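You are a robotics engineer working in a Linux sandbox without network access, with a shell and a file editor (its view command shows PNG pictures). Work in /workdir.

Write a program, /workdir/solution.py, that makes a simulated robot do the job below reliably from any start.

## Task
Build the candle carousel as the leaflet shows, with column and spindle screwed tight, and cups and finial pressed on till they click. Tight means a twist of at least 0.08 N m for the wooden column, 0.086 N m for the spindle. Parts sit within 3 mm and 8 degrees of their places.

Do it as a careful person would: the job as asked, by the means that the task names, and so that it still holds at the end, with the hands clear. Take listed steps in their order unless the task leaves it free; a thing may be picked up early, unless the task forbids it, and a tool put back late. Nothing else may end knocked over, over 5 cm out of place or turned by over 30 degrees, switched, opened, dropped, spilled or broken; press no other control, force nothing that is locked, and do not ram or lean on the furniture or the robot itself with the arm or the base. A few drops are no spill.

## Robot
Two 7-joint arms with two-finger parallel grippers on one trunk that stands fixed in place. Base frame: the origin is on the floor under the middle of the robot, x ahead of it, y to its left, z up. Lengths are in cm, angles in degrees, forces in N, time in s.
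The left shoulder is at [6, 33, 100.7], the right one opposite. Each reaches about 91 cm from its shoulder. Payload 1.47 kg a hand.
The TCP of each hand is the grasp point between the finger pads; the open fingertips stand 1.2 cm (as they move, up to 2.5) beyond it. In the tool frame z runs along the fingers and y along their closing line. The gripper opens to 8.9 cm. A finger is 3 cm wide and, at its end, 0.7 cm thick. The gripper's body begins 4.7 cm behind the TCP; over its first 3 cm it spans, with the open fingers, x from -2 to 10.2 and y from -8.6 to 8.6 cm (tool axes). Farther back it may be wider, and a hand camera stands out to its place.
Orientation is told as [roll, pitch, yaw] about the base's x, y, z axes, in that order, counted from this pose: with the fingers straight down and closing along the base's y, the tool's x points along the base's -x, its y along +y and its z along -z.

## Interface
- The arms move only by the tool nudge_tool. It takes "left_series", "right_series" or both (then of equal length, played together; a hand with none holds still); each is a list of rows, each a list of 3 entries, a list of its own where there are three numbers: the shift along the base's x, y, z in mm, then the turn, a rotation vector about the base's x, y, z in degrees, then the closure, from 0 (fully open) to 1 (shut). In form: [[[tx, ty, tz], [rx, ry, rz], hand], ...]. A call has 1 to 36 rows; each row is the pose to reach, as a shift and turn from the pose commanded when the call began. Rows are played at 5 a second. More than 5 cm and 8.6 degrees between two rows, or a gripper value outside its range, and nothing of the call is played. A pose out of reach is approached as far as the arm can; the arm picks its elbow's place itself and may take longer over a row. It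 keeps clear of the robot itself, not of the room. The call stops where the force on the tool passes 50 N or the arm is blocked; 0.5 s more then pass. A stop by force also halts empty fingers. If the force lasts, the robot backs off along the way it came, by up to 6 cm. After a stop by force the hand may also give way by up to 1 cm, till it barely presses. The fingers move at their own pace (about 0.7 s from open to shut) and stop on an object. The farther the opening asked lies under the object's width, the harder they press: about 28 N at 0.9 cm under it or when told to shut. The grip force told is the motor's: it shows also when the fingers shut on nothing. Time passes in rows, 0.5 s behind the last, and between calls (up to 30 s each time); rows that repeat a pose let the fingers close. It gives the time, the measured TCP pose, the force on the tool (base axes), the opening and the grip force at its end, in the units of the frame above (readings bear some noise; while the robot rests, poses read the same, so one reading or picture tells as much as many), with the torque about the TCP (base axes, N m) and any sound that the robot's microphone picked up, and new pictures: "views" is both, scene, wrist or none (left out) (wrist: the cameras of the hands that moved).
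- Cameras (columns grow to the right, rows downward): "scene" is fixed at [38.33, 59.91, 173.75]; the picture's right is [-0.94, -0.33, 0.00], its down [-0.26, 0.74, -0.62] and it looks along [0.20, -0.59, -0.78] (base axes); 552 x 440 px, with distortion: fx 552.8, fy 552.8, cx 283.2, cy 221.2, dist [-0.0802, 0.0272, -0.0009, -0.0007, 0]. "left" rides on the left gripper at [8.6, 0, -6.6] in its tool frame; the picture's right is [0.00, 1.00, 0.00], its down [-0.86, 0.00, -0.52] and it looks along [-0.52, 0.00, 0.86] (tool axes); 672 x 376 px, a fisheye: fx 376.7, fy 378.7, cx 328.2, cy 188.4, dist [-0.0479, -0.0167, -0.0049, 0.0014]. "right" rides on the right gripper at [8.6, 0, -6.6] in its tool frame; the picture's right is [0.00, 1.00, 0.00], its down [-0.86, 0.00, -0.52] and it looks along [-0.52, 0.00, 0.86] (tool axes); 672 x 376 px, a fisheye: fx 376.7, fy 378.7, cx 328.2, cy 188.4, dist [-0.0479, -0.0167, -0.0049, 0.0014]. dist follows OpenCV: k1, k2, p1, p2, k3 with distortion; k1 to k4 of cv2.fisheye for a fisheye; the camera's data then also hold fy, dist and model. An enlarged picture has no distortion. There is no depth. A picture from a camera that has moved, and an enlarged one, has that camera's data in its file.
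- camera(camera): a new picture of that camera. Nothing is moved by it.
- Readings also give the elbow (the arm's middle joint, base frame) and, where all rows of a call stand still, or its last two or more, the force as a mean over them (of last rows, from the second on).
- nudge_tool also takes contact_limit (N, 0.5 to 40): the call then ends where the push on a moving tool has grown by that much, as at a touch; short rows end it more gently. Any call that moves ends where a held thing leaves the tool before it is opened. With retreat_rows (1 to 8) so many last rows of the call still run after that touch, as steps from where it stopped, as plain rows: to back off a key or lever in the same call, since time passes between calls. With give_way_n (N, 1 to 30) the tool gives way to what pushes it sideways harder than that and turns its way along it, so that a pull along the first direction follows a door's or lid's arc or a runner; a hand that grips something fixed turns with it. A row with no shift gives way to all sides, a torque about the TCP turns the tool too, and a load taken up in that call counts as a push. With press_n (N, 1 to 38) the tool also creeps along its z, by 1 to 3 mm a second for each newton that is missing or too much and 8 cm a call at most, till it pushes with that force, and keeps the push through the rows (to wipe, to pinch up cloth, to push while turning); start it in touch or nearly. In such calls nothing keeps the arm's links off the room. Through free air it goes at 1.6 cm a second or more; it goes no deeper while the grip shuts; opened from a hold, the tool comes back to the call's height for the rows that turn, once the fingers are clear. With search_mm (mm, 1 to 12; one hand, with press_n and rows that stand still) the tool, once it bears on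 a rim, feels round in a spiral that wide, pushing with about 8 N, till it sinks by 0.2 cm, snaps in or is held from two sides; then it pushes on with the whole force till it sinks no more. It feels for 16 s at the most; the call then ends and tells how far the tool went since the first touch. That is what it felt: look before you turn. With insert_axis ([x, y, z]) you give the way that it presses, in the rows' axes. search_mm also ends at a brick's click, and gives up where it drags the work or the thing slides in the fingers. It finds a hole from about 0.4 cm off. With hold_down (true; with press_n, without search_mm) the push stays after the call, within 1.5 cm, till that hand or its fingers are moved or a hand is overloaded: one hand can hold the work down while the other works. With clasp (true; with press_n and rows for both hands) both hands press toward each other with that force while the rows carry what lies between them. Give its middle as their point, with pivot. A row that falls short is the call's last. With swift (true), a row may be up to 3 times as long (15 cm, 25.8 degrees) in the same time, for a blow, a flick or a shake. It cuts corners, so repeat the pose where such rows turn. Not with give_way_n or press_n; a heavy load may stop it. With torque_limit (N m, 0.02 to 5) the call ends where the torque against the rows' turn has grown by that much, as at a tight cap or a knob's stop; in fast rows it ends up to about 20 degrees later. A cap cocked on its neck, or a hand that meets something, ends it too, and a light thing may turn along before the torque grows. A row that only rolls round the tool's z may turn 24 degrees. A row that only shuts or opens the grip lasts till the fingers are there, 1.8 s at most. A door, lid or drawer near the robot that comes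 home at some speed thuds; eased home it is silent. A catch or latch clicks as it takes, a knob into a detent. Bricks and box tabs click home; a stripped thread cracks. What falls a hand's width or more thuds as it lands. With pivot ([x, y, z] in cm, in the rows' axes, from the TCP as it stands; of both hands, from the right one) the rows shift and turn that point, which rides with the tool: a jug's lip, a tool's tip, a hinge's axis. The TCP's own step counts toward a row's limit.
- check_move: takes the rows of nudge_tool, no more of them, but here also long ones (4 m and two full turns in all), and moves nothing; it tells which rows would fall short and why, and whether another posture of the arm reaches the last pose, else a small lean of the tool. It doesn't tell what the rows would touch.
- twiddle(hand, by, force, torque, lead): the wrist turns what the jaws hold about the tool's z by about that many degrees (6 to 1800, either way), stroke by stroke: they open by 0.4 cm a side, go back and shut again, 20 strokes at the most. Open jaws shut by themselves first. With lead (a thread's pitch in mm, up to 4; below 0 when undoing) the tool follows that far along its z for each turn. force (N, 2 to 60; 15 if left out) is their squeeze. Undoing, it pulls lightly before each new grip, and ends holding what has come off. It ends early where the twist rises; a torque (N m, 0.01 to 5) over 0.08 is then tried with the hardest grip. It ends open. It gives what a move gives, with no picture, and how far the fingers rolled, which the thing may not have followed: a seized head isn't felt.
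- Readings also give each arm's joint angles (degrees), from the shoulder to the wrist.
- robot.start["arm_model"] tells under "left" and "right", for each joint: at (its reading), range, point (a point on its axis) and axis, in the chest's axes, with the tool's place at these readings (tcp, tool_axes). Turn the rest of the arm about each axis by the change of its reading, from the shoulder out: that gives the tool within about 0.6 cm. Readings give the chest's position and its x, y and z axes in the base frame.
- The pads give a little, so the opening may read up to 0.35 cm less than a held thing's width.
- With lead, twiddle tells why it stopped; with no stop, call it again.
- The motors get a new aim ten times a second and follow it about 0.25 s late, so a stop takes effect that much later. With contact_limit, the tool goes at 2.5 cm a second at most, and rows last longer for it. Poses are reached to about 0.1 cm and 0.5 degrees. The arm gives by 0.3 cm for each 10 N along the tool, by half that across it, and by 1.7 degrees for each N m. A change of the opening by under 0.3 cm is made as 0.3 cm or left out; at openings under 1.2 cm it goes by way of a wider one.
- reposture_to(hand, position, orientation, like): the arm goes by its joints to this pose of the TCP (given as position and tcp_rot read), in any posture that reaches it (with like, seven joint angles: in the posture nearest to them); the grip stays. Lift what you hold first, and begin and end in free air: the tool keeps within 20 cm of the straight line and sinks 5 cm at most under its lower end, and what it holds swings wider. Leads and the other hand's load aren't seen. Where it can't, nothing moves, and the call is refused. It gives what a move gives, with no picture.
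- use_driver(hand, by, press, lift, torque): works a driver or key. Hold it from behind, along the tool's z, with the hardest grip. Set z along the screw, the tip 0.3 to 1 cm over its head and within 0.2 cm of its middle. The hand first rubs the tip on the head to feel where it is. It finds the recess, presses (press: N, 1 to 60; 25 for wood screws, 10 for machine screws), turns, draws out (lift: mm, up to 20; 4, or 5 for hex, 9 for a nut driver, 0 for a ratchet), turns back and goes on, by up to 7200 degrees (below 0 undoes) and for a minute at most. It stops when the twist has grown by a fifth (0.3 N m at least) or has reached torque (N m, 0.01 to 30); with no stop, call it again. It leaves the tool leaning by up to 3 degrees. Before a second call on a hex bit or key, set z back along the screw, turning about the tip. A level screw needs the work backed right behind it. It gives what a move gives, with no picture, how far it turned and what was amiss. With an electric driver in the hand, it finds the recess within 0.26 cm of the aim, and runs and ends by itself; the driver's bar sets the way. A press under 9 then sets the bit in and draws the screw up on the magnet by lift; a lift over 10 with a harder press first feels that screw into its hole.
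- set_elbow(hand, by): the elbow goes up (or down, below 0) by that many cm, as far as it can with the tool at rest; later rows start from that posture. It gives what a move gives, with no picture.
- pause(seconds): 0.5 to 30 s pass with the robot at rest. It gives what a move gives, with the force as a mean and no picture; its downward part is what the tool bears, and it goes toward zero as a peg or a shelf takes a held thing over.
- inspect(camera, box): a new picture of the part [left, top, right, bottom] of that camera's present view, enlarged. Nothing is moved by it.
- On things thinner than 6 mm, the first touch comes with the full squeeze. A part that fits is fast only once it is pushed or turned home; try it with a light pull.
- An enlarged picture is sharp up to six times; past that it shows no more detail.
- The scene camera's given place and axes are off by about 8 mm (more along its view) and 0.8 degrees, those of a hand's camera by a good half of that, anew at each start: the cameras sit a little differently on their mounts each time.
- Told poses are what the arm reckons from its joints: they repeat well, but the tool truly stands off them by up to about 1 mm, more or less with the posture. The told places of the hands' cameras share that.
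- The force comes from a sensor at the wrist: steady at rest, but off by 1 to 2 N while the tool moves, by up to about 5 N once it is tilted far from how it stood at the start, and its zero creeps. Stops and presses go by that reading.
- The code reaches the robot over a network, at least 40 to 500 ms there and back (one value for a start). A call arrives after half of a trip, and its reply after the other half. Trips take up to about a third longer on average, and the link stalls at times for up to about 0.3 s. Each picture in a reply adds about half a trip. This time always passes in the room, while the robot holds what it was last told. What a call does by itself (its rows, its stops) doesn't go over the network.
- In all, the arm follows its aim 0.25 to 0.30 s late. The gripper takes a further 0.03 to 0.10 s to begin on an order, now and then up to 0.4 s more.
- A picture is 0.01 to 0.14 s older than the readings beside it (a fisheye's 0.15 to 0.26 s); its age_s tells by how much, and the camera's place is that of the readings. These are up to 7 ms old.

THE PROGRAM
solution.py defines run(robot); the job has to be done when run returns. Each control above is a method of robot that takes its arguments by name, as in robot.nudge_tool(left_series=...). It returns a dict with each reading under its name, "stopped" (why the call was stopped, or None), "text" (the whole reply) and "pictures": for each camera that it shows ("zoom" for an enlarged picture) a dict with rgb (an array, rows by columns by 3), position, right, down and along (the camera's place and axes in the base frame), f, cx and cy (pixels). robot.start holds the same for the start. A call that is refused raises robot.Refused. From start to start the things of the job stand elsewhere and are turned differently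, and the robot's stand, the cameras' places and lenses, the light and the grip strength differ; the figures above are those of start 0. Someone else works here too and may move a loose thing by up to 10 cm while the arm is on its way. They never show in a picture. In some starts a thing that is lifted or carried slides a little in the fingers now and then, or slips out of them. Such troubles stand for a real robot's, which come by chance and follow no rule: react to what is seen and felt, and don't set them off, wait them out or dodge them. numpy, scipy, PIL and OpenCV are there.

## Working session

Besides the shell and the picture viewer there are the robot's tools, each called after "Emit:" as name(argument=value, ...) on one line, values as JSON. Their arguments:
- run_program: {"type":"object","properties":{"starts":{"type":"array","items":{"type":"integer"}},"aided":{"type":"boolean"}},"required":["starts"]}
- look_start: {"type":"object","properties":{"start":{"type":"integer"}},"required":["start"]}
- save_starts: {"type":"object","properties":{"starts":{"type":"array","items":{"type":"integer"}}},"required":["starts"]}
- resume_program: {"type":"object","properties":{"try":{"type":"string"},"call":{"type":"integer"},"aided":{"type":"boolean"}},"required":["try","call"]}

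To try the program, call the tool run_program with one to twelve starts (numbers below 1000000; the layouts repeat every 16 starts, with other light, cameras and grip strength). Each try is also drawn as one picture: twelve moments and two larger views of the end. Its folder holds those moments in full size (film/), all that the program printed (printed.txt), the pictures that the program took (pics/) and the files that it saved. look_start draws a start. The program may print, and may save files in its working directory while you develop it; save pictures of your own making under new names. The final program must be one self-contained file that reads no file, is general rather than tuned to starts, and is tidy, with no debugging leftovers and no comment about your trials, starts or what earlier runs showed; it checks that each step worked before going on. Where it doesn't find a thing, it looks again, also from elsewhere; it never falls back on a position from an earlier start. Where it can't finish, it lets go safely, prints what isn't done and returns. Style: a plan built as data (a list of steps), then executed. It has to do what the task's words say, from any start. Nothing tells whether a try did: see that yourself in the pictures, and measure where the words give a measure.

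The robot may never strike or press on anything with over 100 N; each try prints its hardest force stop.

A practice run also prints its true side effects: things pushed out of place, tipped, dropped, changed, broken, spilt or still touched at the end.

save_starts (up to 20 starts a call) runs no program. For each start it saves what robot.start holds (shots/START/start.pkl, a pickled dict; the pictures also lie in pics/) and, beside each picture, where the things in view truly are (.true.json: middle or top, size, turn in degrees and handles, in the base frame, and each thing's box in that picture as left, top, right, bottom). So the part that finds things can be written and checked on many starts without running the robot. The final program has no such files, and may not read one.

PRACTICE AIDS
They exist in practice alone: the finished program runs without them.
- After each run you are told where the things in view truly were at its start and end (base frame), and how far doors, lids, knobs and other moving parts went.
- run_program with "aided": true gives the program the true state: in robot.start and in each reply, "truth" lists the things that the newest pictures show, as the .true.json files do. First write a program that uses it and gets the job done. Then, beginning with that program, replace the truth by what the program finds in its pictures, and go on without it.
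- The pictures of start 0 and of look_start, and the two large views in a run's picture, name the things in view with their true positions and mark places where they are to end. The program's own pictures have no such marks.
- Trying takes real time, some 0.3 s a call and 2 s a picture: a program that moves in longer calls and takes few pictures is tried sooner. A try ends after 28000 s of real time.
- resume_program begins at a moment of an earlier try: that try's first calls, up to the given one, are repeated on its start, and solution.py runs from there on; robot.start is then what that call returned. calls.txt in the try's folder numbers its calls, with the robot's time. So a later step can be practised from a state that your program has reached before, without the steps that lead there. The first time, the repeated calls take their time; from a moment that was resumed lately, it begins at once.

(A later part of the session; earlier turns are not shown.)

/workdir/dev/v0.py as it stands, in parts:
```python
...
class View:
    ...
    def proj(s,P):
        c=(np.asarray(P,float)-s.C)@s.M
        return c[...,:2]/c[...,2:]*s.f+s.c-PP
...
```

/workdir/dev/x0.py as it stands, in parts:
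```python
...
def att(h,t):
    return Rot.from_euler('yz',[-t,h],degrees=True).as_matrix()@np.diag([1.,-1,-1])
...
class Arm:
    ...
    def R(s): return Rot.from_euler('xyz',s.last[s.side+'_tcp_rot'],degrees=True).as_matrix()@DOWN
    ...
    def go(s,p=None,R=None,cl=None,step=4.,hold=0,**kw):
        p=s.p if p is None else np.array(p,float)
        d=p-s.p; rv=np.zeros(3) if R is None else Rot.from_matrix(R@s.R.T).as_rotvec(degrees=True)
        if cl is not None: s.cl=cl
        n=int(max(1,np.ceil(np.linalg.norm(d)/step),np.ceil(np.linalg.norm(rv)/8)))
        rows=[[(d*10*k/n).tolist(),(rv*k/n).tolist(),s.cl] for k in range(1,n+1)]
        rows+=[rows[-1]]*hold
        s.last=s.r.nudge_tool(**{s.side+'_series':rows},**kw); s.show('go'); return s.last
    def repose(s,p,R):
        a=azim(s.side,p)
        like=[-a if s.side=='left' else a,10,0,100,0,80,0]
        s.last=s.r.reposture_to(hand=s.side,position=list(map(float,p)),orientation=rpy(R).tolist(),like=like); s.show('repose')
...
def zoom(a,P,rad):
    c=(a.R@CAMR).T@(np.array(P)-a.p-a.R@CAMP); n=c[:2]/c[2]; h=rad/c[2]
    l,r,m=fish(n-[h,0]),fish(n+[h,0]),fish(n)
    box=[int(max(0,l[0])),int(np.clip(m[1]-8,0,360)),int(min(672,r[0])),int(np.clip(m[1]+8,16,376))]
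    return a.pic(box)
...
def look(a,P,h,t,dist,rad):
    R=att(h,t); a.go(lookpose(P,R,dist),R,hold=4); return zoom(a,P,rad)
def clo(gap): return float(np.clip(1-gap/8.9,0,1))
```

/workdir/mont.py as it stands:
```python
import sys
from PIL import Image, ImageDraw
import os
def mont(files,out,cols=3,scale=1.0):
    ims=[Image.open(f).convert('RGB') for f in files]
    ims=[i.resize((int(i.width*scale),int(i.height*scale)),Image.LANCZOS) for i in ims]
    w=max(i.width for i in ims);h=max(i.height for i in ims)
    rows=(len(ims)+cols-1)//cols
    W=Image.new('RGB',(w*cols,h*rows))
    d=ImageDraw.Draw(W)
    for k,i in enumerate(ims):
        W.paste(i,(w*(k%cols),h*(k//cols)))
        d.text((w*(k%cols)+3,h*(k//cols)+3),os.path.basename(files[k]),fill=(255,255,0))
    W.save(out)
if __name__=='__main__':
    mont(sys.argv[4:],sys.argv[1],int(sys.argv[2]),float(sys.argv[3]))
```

View /workdir/pics/m.png

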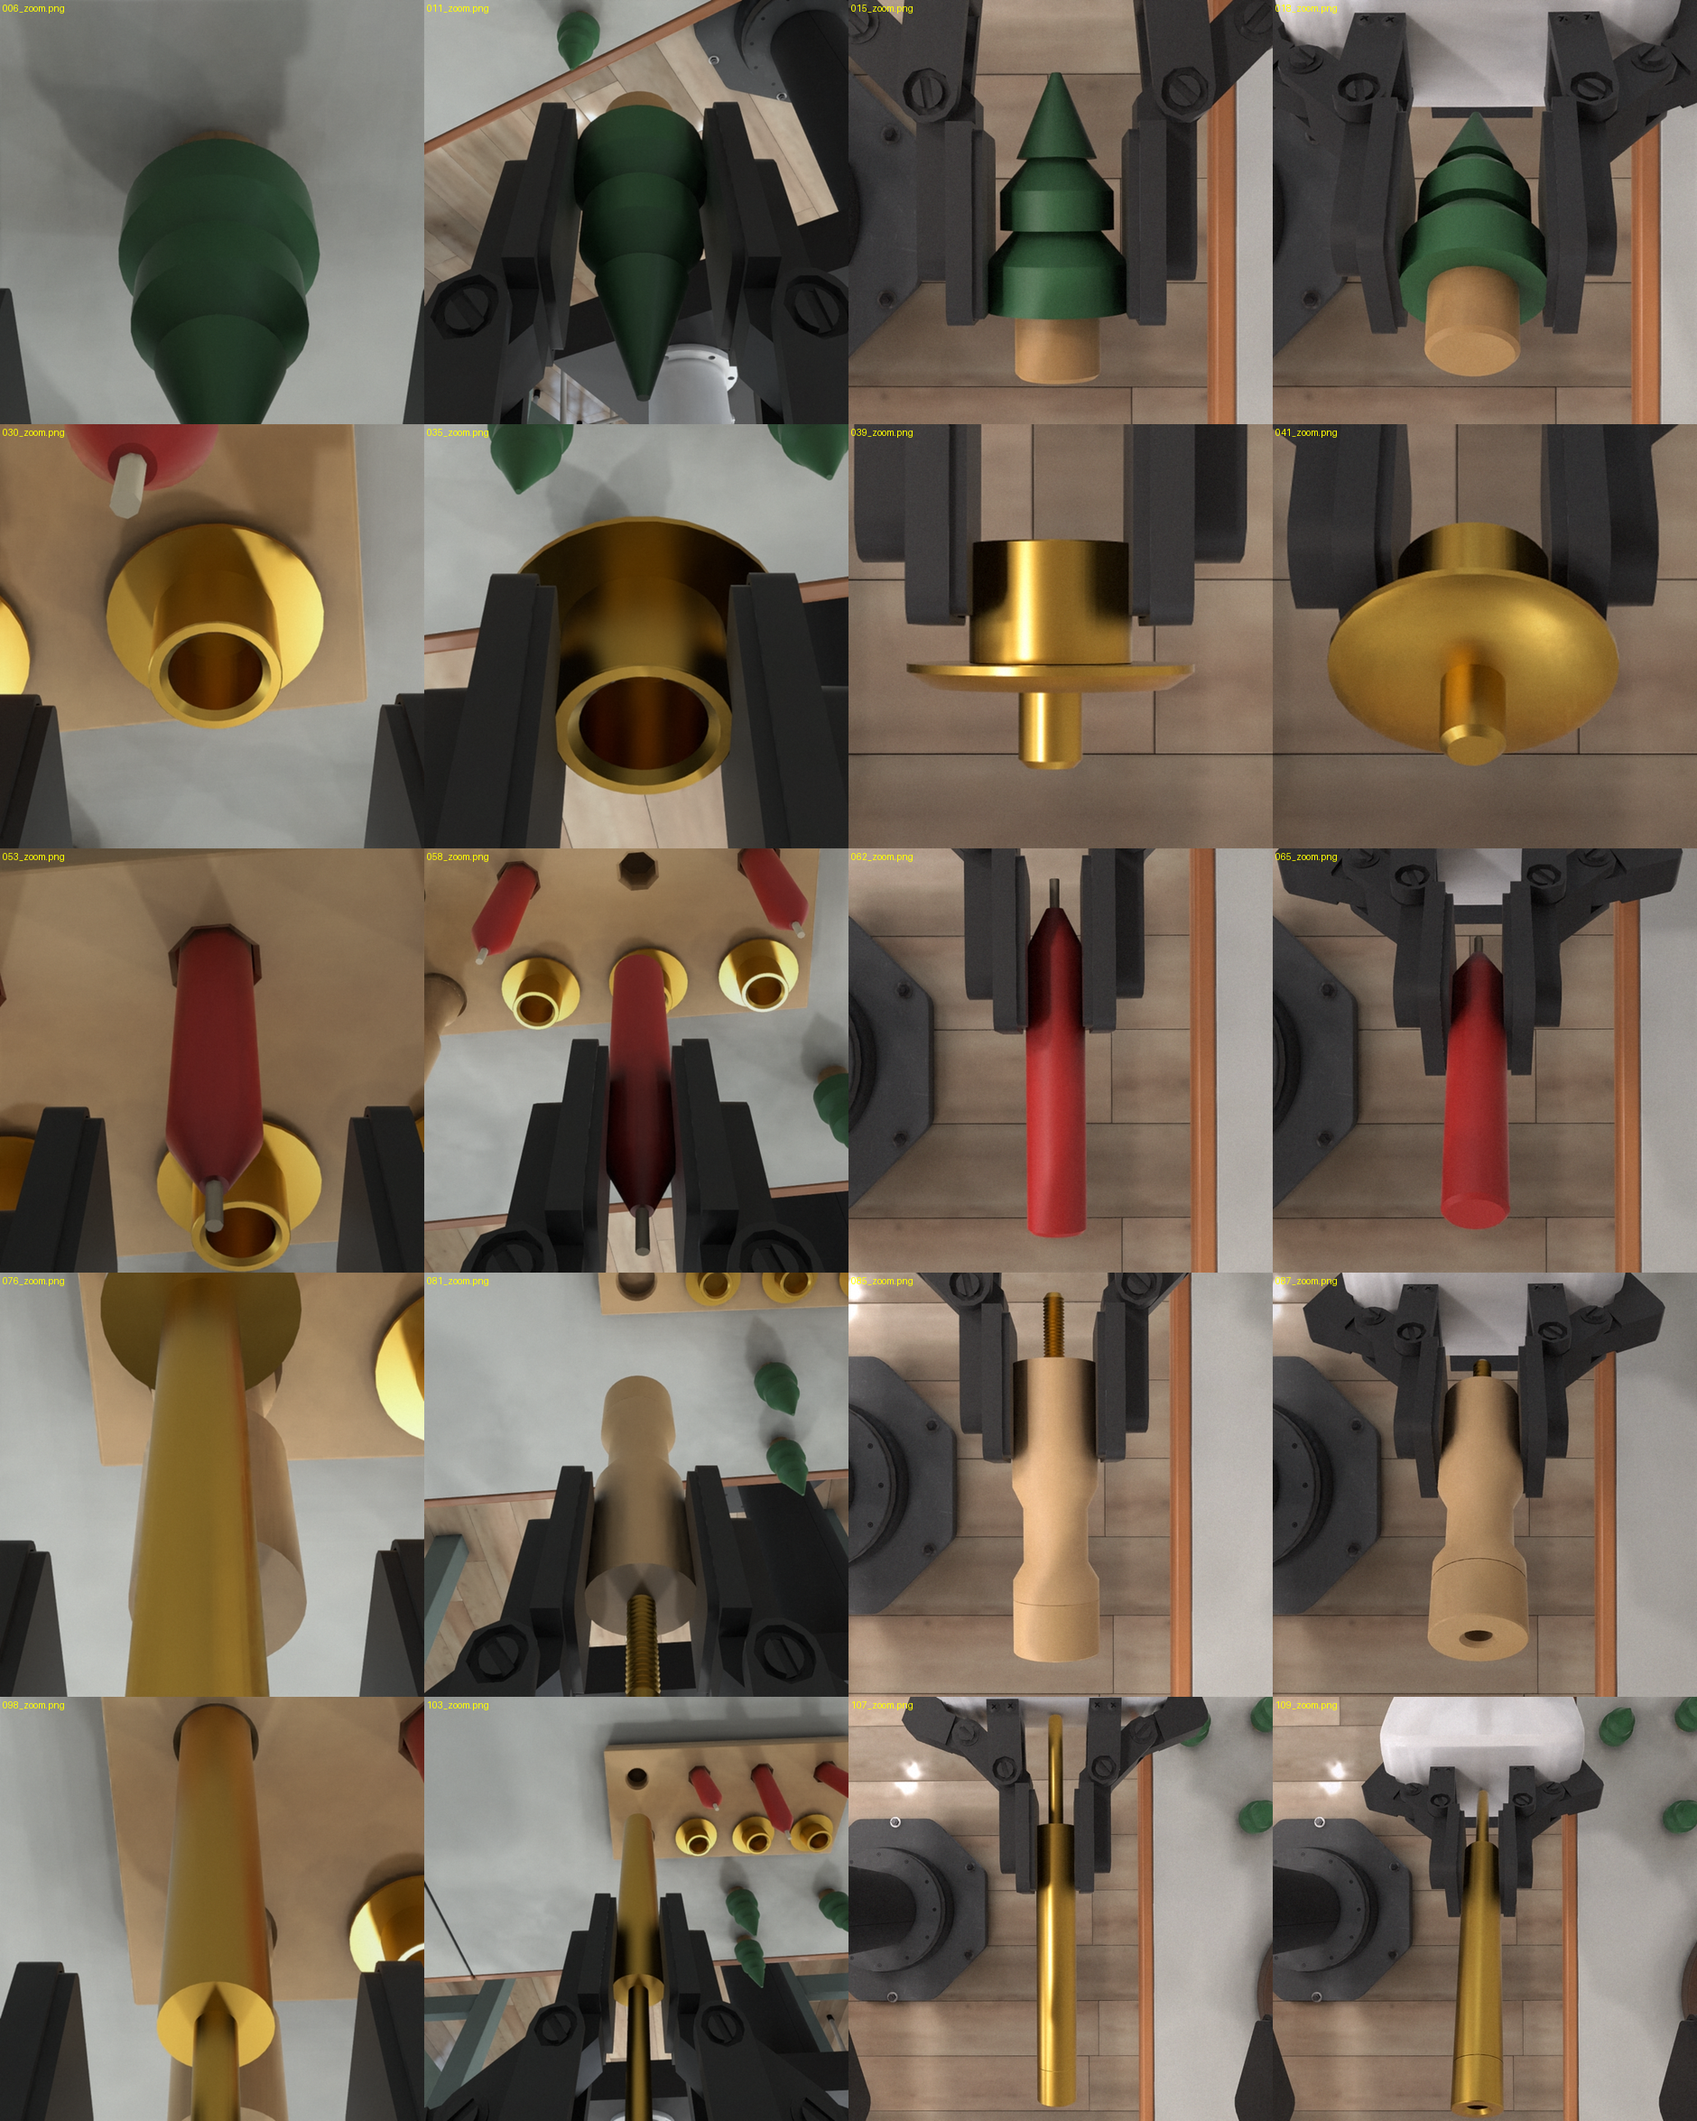

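```bash
cd /workdir/dev; cat >> v0.py <<'E'
MOUNT={k:np.array(v) for k,v in json.load(open('/workdir/dev/mount0.json')).items()}
def rect(v,O,ex,ey,xr,yr,s,grid=.5):
    xs=np.arange(xr[0]*s,xr[1]*s)/s; ys=np.arange(yr[1]*s,yr[0]*s,-1)/s
    P=np.array(O)+xs[None,:,None]*np.array(ex)+ys[:,None,None]*np.array(ey)
    q=v.proj(P).astype(np.float32); im=cv2.remap(v.rgb,q[...,0],q[...,1],cv2.INTER_CUBIC)
    im=(255*(im/255.)**.7).astype(np.uint8)
    for g in np.arange(np.ceil(xr[0]/grid),xr[1]/grid)*grid:
        i=int(round((g-xr[0])*s)); im[::3,min(i,im.shape[1]-1)]=(0,255,255)
        if abs(g-round(g))<.01: cv2.putText(im,'%g'%g,(i+2,12),0,.45,(255,255,0))
    for g in np.arange(np.ceil(yr[0]/grid),yr[1]/grid)*grid:
        i=int(round((yr[1]-g)*s)); im[min(i,im.shape[0]-1),::3]=(0,255,255)
        if abs(g-round(g))<.01: cv2.putText(im,'%g'%g,(2,i-2),0,.45,(255,255,0))
    return im
E
python3 -c "
from v0 import *
d='../runs/006_start0/pics/%s_zoom.png'
m=MOUNT['right']
f=lambda n,y0,xr,yr,s:rect(View(d%n,m),(42,y0,102),(-1,0,0),(0,1,0),xr,yr,s)
a=f('015',-3.2,(-2.2,2.2),(-.3,6.8),100);b=f('039',-1.5,(-2.2,2.2),(-.3,3.1),100)
ims=[np.vstack([a,b]),f('062',-3.9,(-1.3,1.3),(-.5,10),100),f('085',-4.9,(-1.7,1.7),(-.5,11.1),90),f('107',-7.4,(-1.7,1.7),(-.5,17),60)]
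h=min(i.shape[0] for i in ims)
Image.fromarray(np.hstack([i[:h] for i in ims])).save('../pics/m.png')
"
cd ..; cat dev/x0.py - > solution.py <<'E'
def run(robot):
    t0=time.time()
    L=Arm(robot,'left');R=Arm(robot,'right')
    R.repose([50,-30,105],att(20,0))
    L.repose([50,30,105],att(-20,0))
    def show(A,B,xy,ztip,gap,h,t,mid,rad,sg):
        Ra=att(h,t); tip=np.array([*xy,ztip]); p=tip-Ra[:,2]*2.3
        A.repose([60,-35,92],Ra)
        A.go(p+[0,0,8],Ra,cl=clo(gap),hold=3); zoom(A,tip,6)
        A.go(p+[0,0,3],hold=3); zoom(A,tip,3.5)
        A.go(p,step=1,hold=2); A.go(cl=1,hold=3)
        A.go(p+[0,0,8],hold=3); zoom(A,A.p+Ra[:,2]*2.3+mid,rad)
        A.go([55,-25,100])
        h0=h if h<90 else h-90
        Q=att(-90*sg,90)@att(h0,0).T
        H=np.array([42,0,102.]); off=Q@(Ra[:,2]*2.3+mid)
        A.go(H-off,Q@Ra,hold=2)
        look(B,H,90*sg,31,19,rad)
        Q2=att(-90*sg,130)@att(h0,0).T
        A.go(H-Q2@(Ra[:,2]*2.3+mid),Q2@Ra,hold=4); zoom(B,H,rad)
        B.go([50,-30*sg,108],att(20*sg,0))
        A.repose([60,-35,92],Ra)
        A.go(p+[0,0,8],Ra)
        A.go(p+[0,0,3],hold=2)
        A.go(p,step=.5,contact_limit=5); A.go(cl=clo(gap),hold=2)
        A.go(p+[0,0,8])
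    for h,t in((9,31),(99,0),(9,-15),(-81,0)): look(R,[61.2,-37.8,77],h,t,20,11)
    show(R,L,(60.8,-35.3),77,3,99,0,np.array([-.5,3.1,-.4]),6,-1)
    show(R,L,(88.8,-40.9),74.8,4,-5,35,np.array([0,0,.5]),2.5,-1)
    R.repose([55,-25,100],att(30,30))
    R.go([42,8,95],att(90,90),cl=clo(1.4))
    look(L,[42,-2,95],-90,31,36,17)
    R.go(R=Rot.from_euler('y',90,degrees=True).as_matrix()@att(90,90),hold=4)
    zoom(L,[42,-2,95],17); zoom(L,[42,7,95],5)
    print(time.time()-t0)
E
```

```text
(no output)
```

View /workdir/pics/m.png

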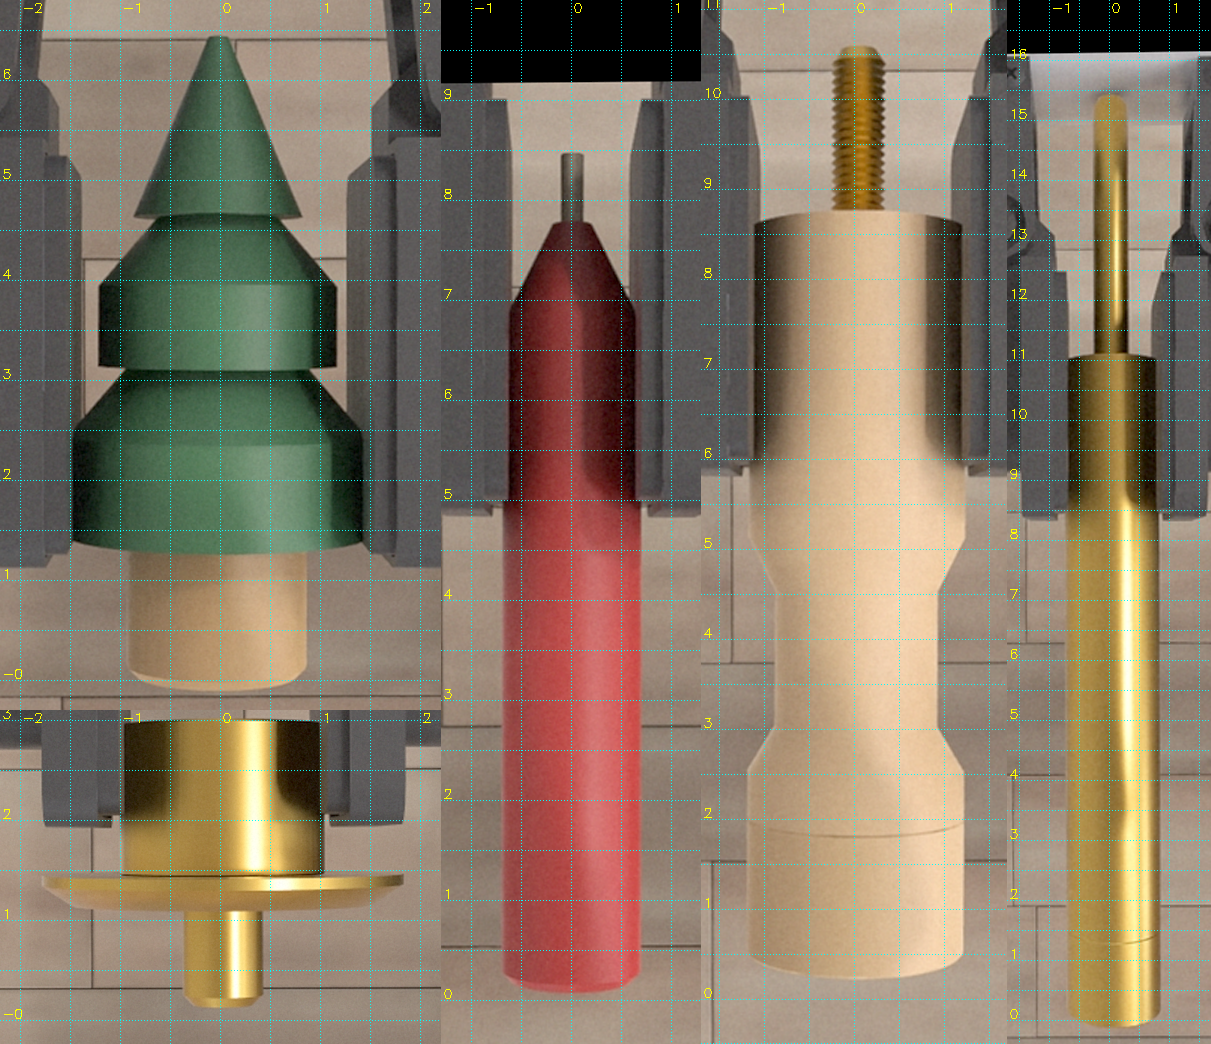

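Emit:
run_program(starts=[0])

```text
start 0: the program crashed; ended at 61 s after 33 calls; force stops 0; side effects: none; picture: runs/007_start0/film.png
truly, at the start (base frame, cm): carousel base middle [70.4, -8.4, 75.6], turned -88.0 degrees; slim candle middle [74.9, 12.8, 78.4], turned -93.0 degrees; wooden tree middle [60.4, 8.6, 77.2], turned -83.0 degrees; slim candle middle [75.1, 17.7, 78.4], turned -93.0 degrees; wooden tree middle [54.3, 17.0, 77.2], turned -115.0 degrees; slim candle middle [75.4, 22.7, 78.4], turned -93.0 degrees; wooden tree middle [61.5, 18.3, 77.2], turned -76.0 degrees; scalloped disc middle [82.1, -35.3, 74.4], turned -90.0 degrees; vane hub middle [74.1, -25.7, 75.7], turned -88.0 degrees; vane middle [56.6, -44.4, 76.6], turned -81.0 degrees; vane middle [62.1, -43.5, 76.6], turned -81.0 degrees; vane middle [67.5, -42.7, 76.6], turned -81.0 degrees; vane middle [54.8, -32.9, 76.6], turned 99.0 degrees; vane middle [60.3, -32.1, 76.6], turned 99.0 degrees; vane middle [65.7, -31.2, 76.6], turned 99.0 degrees; candle cup middle [69.5, 13.0, 76.6], turned -93.0 degrees
truly, at the end (base frame, cm): carousel base middle [70.4, -8.4, 75.6], turned -88.0 degrees; slim candle middle [74.9, 12.8, 78.4], turned -93.0 degrees; wooden tree middle [60.4, 8.6, 77.2], turned -83.0 degrees; slim candle middle [75.1, 17.7, 78.4], turned -93.0 degrees; wooden tree middle [54.3, 17.0, 77.2], turned -115.0 degrees; slim candle middle [75.4, 22.7, 78.4], turned -93.0 degrees; wooden tree middle [61.5, 18.3, 77.2], turned -76.0 degrees; scalloped disc middle [82.1, -35.3, 74.4], turned -90.0 degrees; vane hub middle [74.1, -25.7, 75.7], turned -88.0 degrees; vane middle [56.6, -44.4, 76.6], turned -81.0 degrees; vane middle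 [62.0, -43.5, 76.6], turned -81.0 degrees; vane middle [67.5, -42.7, 76.6], turned -81.0 degrees; vane middle [54.8, -32.9, 76.6], turned 99.0 degrees; vane middle [60.2, -31.9, 76.3], turned 101.0 degrees; vane middle [65.7, -31.2, 76.6], turned 99.0 degrees; candle cup middle [69.5, 13.0, 76.6], turned -93.0 degrees
60.71, -35.17, 87.25] [0.2, 0.0, -80.9] F [0.0, -0.2, 0.0] T [0.03, 0.0, 0.0] gap 1.19 28.2 q [-57.6, 41.7, 68.0, 104.1, -42.9, 64.7, -73.7] None ["right joints allow a turn about the tool's z of: [270.0, -110.0]"]
go right t 55.7 [60.82, -35.4, 82.31] [0.1, 0.1, -80.9] F [-0.2, -0.2, -0.1] T [0.01, -0.03, 0.0] gap 1.19 27.7 q [-55.4, 46.1, 63.8, 105.6, -48.0, 60.3, -71.2] None ["right joints allow a turn about the tool's z of: [270.0, -110.0]"]
go right t 57.7 [60.85, -35.4, 80.28] [0.1, 0.1, -80.9] F [-0.5, -0.1, 0.1] T [0.02, 0.0, 0.0] gap 1.19 28.3 q [-54.1, 47.5, 61.5, 106.0, -49.6, 58.2, -70.4] stopped in row 7 (right hand): the force on the tool changed by as much as was asked; the commanded pose now lies on the row's line, as far along as the tool got ["right joints allow a turn about the tool's z of: [310.0, -110.0]", "stopped in row 7 (right hand): the force on the tool changed by as much as was asked; the commanded pose now lies on the row's line, as far along as the tool got"]
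go right t 59.2 [60.85, -35.4, 80.28] [0.1, 0.1, -81.0] F [-0.1, 0.0, 0.0] T [0.0, 0.0, 0.0] gap 2.99 0.0 q [-54.1, 47.5, 61.5, 106.0, -49.6, 58.2, -70.3] None ["right joints allow a turn about the tool's z of: [310.0, -110.0]"]
go right t 60.3 [60.77, -35.23, 87.31] [0.0, -0.1, -80.9] F [-0.3, -0.8, -0.1] T [0.09, -0.03, 0.0] gap 2.99 0.0 q [-57.1, 41.3, 67.5, 103.9, -42.5, 64.8, -73.9] None ["right joints allow a turn about the tool's z of: [270.0, -110.0]"]
Traceback (most recent call last):
  File "solution.py", line 84, in run
    show(R,L,(88.8,-40.9),74.8,4,-5,35,np.array([0,0,.5]),2.5,-1)
    ~~~~^^^^^^^^^^^^^^^^^^^^^^^^^^^^^^^^^^^^^^^^^^^^^^^^^^^^^^^^^
  File "solution.py", line 63, in show
    A.repose([60,-35,92],Ra)
    ~~~~~~~~^^^^^^^^^^^^^^^^
  File "solution.py", line 32, in repose
    s.last=s.r.reposture_to(hand=s.side,position=list(map(float,p)),orientation=rpy(R).tolist(),like=like); s.show('repose')
           ~~~~~~~~~~~~~~~~^^^^^^^^^^^^^^^^^^^^^^^^^^^^^^^^^^^^^^^^^^^^^^^^^^^^^^^^^^^^^^^^^^^^^^^^^^^^^^^
Refused: it found no way there; nothing moved
```

```bash
cd /workdir; d=runs/007_start0; python3 mont.py pics/m.png 4 .65 $(ls $d/pics/*zoom.png) runs/006_start0/pics/{121,126,130,132,142,147}_zoom.png; cat $d/calls.txt | tail -3
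python3 - <<'E'
s=open('/workdir/solution.py').read()
a=s.index("    for h,t in((9,31)"); b=s.index("    show(R,L,(88.8")
s=s[:a]+s[b:]
s=s.replace("A.repose([60,-35,92],Ra)","A.go([60,-35,92],Ra)").replace("R.repose([55,-25,100],att(30,30))","R.go([55,-25,100],att(30,30))")
open('/workdir/solution.py','w').write(s)
E
```

```text
30 57.7 s nudge_tool
31 59.2 s nudge_tool
32 60.3 s nudge_tool
```

View /workdir/pics/m.png

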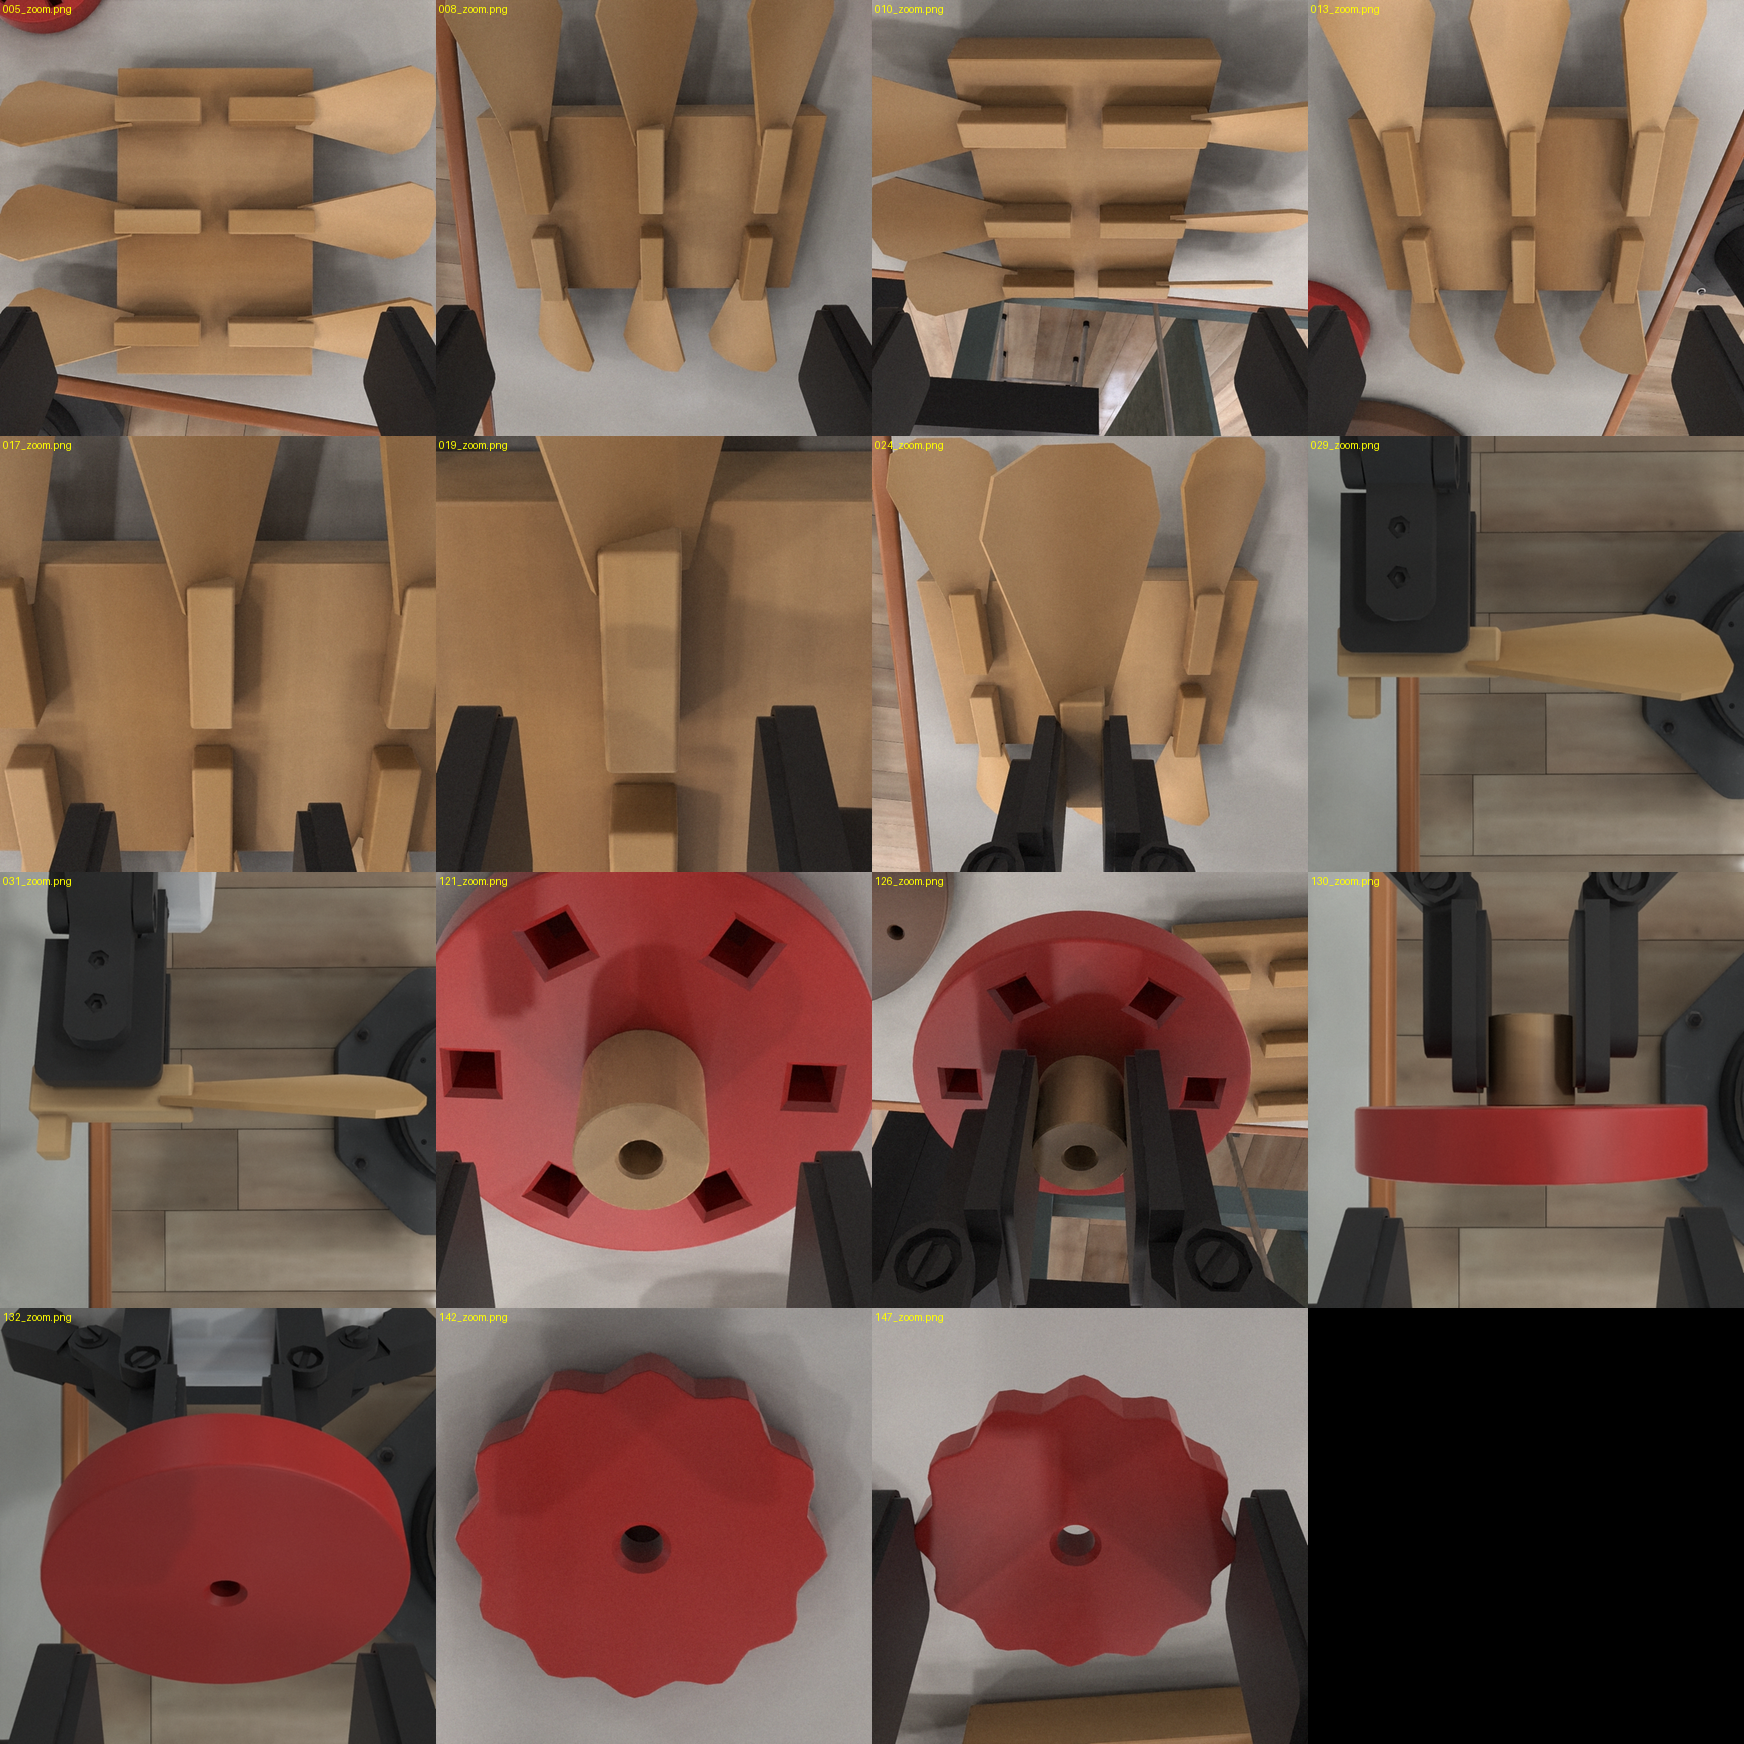

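Emit:
run_program(starts=[0], aided=true)

```text
start 0: the program ran to its end; ended at 63 s after 31 calls; force stops 0; side effects: none; picture: runs/008_start0/film.png
truly, at the start (base frame, cm): carousel base middle [70.4, -8.4, 75.6], turned -88.0 degrees; slim candle middle [74.9, 12.8, 78.4], turned -93.0 degrees; wooden tree middle [60.4, 8.6, 77.2], turned -83.0 degrees; slim candle middle [75.1, 17.7, 78.4], turned -93.0 degrees; wooden tree middle [54.3, 17.0, 77.2], turned -115.0 degrees; slim candle middle [75.4, 22.7, 78.4], turned -93.0 degrees; wooden tree middle [61.5, 18.3, 77.2], turned -76.0 degrees; scalloped disc middle [82.1, -35.3, 74.4], turned -90.0 degrees; vane hub middle [74.1, -25.7, 75.7], turned -88.0 degrees; vane middle [56.6, -44.4, 76.6], turned -81.0 degrees; vane middle [62.1, -43.5, 76.6], turned -81.0 degrees; vane middle [67.5, -42.7, 76.6], turned -81.0 degrees; vane middle [54.8, -32.9, 76.6], turned 99.0 degrees; vane middle [60.3, -32.1, 76.6], turned 99.0 degrees; vane middle [65.7, -31.2, 76.6], turned 99.0 degrees; candle cup middle [69.5, 13.0, 76.6], turned -93.0 degrees
truly, at the end (base frame, cm): carousel base middle [70.4, -8.4, 75.6], turned -88.0 degrees; slim candle middle [74.9, 12.8, 78.4], turned -93.0 degrees; wooden tree middle [60.4, 8.6, 77.2], turned -83.0 degrees; slim candle middle [75.1, 17.7, 78.4], turned -93.0 degrees; wooden tree middle [54.3, 17.0, 77.2], turned -115.0 degrees; slim candle middle [75.4, 22.7, 78.4], turned -93.0 degrees; wooden tree middle [61.5, 18.3, 77.2], turned -76.0 degrees; scalloped disc middle [82.1, -35.3, 74.4], turned -90.0 degrees; vane hub middle [74.1, -25.7, 75.7], turned -88.0 degrees; vane middle [56.6, -44.4, 76.6], turned -81.0 degrees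; vane middle [62.1, -43.5, 76.6], turned -81.0 degrees; vane middle [67.5, -42.7, 76.6], turned -81.0 degrees; vane middle [54.8, -32.9, 76.6], turned 99.0 degrees; vane middle [60.3, -32.1, 76.6], turned 99.0 degrees; vane middle [65.7, -31.2, 76.6], turned 99.0 degrees; candle cup middle [69.5, 13.0, 76.6], turned -93.0 degrees
, -0.3] T [0.0, 0.01, 0.01] gap 1.56 28.1 q [118.5, -3.8, -123.6, 138.2, -26.3, 5.4, 24.3] None ["right joints allow a turn about the tool's z of: [160.0, -230.0]", 'stops so far: 1']
go right t 41.7 [87.51, -40.71, 84.53] [-0.2, 35.0, 175.0] F [0.1, 0.1, -0.7] T [-0.03, 0.01, -0.02] gap 1.56 28.5 q [156.3, -65.5, -146.1, 57.2, -46.7, 32.0, 21.0] None ["right joints allow a turn about the tool's z of: [170.0, -200.0]", 'stops so far: 1']
go right t 43.2 [87.45, -40.81, 79.82] [-0.3, 35.0, 174.9] F [-0.2, 0.2, -0.5] T [-0.03, -0.01, -0.02] gap 1.56 27.8 q [155.9, -70.9, -145.2, 55.8, -52.1, 29.2, 23.6] None ["right joints allow a turn about the tool's z of: [170.0, -200.0]", 'stops so far: 1']
go right t 45.3 [87.54, -40.77, 76.96] [-0.3, 35.3, 175.0] F [-0.5, 0.8, 2.6] T [-0.06, -0.01, -0.03] gap 1.56 28.2 q [156.8, -74.5, -146.1, 53.6, -53.4, 27.1, 24.2] None ["right joints allow a turn about the tool's z of: [170.0, -200.0]", 'stops so far: 1']
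go right t 47.0 [87.52, -40.75, 76.86] [-0.1, 35.2, 174.8] F [-0.7, 1.0, 3.3] T [0.0, 0.02, 0.02] gap 3.94 0.1 q [157.0, -74.6, -146.4, 53.4, -53.5, 27.3, 24.7] None ["right joints allow a turn about the tool's z of: [170.0, -200.0]", 'stops so far: 1']
go right t 48.2 [87.5, -40.86, 84.47] [-0.1, 35.1, 174.7] F [-0.4, 0.0, -0.1] T [0.0, -0.04, -0.01] gap 3.94 0.1 q [154.5, -66.8, -142.1, 56.8, -52.0, 33.4, 23.3] None ["right joints allow a turn about the tool's z of: [170.0, -200.0]", 'stops so far: 1']
go right t 51.0 [54.97, -25.0, 100.0] [0.1, 30.0, -149.8] F [0.2, 0.0, 0.3] T [0.02, 0.06, 0.01] gap 3.94 0.1 q [77.8, -34.5, -66.8, 134.2, -36.1, 35.5, 2.1] None ["right joints allow a turn about the tool's z of: [210.0, -200.0]", 'stops so far: 1']
go right t 54.7 [42.02, 7.97, 95.1] [-166.2, 89.8, 104.1] F [-0.2, -1.2, 1.3] T [-0.16, 0.03, 0.01] gap 1.36 0.1 q [130.8, -105.0, -103.8, 136.3, -59.6, 2.1, -50.6] None ["right joints allow a turn about the tool's z of: [330.0, -140.0]", 'stops so far: 1']
go left t 58.1 [41.99, 1.87, 120.85] [-0.1, 30.9, 89.8] F [0.0, 0.5, -0.2] T [-0.1, 0.02, 0.02] gap 8.87 0.1 q [22.2, -11.5, 5.0, 97.8, 28.6, 79.6, -64.6] None ["left joints allow a turn about the tool's z of: [110.0, -240.0]", 'stops so far: 1']
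go right t 63.0 [42.05, 8.0, 95.07] [-89.9, -0.2, -179.7] F [-0.1, -1.1, 1.3] T [-0.15, 0.01, 0.03] gap 1.36 0.0 q [131.3, -97.1, -99.4, 141.4, -16.0, -3.0, 4.5] None ["right joints allow a turn about the tool's z of: [240.0, -230.0]", 'stops so far: 1']
70.13697695732117
```

```bash
cd /workdir/dev; ls ../runs/008_start0/pics/*zoom.png; grep -n stopped ../runs/008_start0/printed.txt | cut -c1-330; python3 -c "
from v0 import *
fs=sorted(glob.glob('../runs/008_start0/pics/*zoom.png'))
m=MOUNT['left']
g1=rect(View(fs[-3],m),(42,8,95),(1,0,0),(0,-1,0),(-12,13),(-3,26),22,1)
g2=rect(View(fs[-2],m),(42,8,95),(1,0,0),(0,-1,0),(-12,13),(-3,26),22,1)
fi=rect(View(fs[3],m),(42,1.3,102),(1,0,0),(0,-1,0),(-1.5,1.5),(-.3,3),190,.25)
va=rect(View('../runs/007_start0/pics/029_zoom.png',m),(36.9,1.5,102),(1,0,0),(0,-1,0),(-.3,10.7),(-.3,3.2),100,.5)
vt=rect(View('../runs/007_start0/pics/005_zoom.png',MOUNT['right']),(61.17,-37.8,77.4),(-.1564,.9877,0),(-.9877,-.1564,0),(-6,11.2),(-2.7,2.7),65,.5)
hs=rect(View('../runs/006_start0/pics/130_zoom.png',m),(42,1.7,102),(1,0,0),(0,-1,0),(-1.3,4.3),(-.3,3.7),87,.5)
ht=rect(View('../runs/006_start0/pics/121_zoom.png',MOUNT['right']),(74.1,-25.7,75.4),(.035,-1,0),(1,.035,0),(-1.3,4.3),(-1,3),87,.5)
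W=np.zeros((1340,1700,3),np.uint8)
def put(i,x,y):W[y:y+i.shape[0],x:x+i.shape[1]]=i
put(g1,0,0);put(g2,555,0);put(fi,1120,0);put(va,0,638);put(vt,0,988);put(hs,1130,638);put(ht,1130,988)
Image.fromarray(W).save('../pics/m.png')
"
```

```text
../runs/008_start0/pics/006_zoom.png
../runs/008_start0/pics/009_zoom.png
../runs/008_start0/pics/014_zoom.png
../runs/008_start0/pics/019_zoom.png
../runs/008_start0/pics/022_zoom.png
../runs/008_start0/pics/037_zoom.png
../runs/008_start0/pics/039_zoom.png
../runs/008_start0/pics/040_zoom.png
12:go right t 32.2 [41.95, -0.83, 100.72] [180.0, 39.4, 90.2] F [-0.1, -1.7, 0.5] T [-0.25, 0.05, 0.04] gap 1.56 28.0 q [156.7, -98.1, -120.1, 105.7, -108.5, -76.7, 1.4] stopped in row 4 (right hand): the arm was blocked; the commanded pose is now the measured one ["right joints allow a turn about the tool's z of: [170.0, -180.0
```

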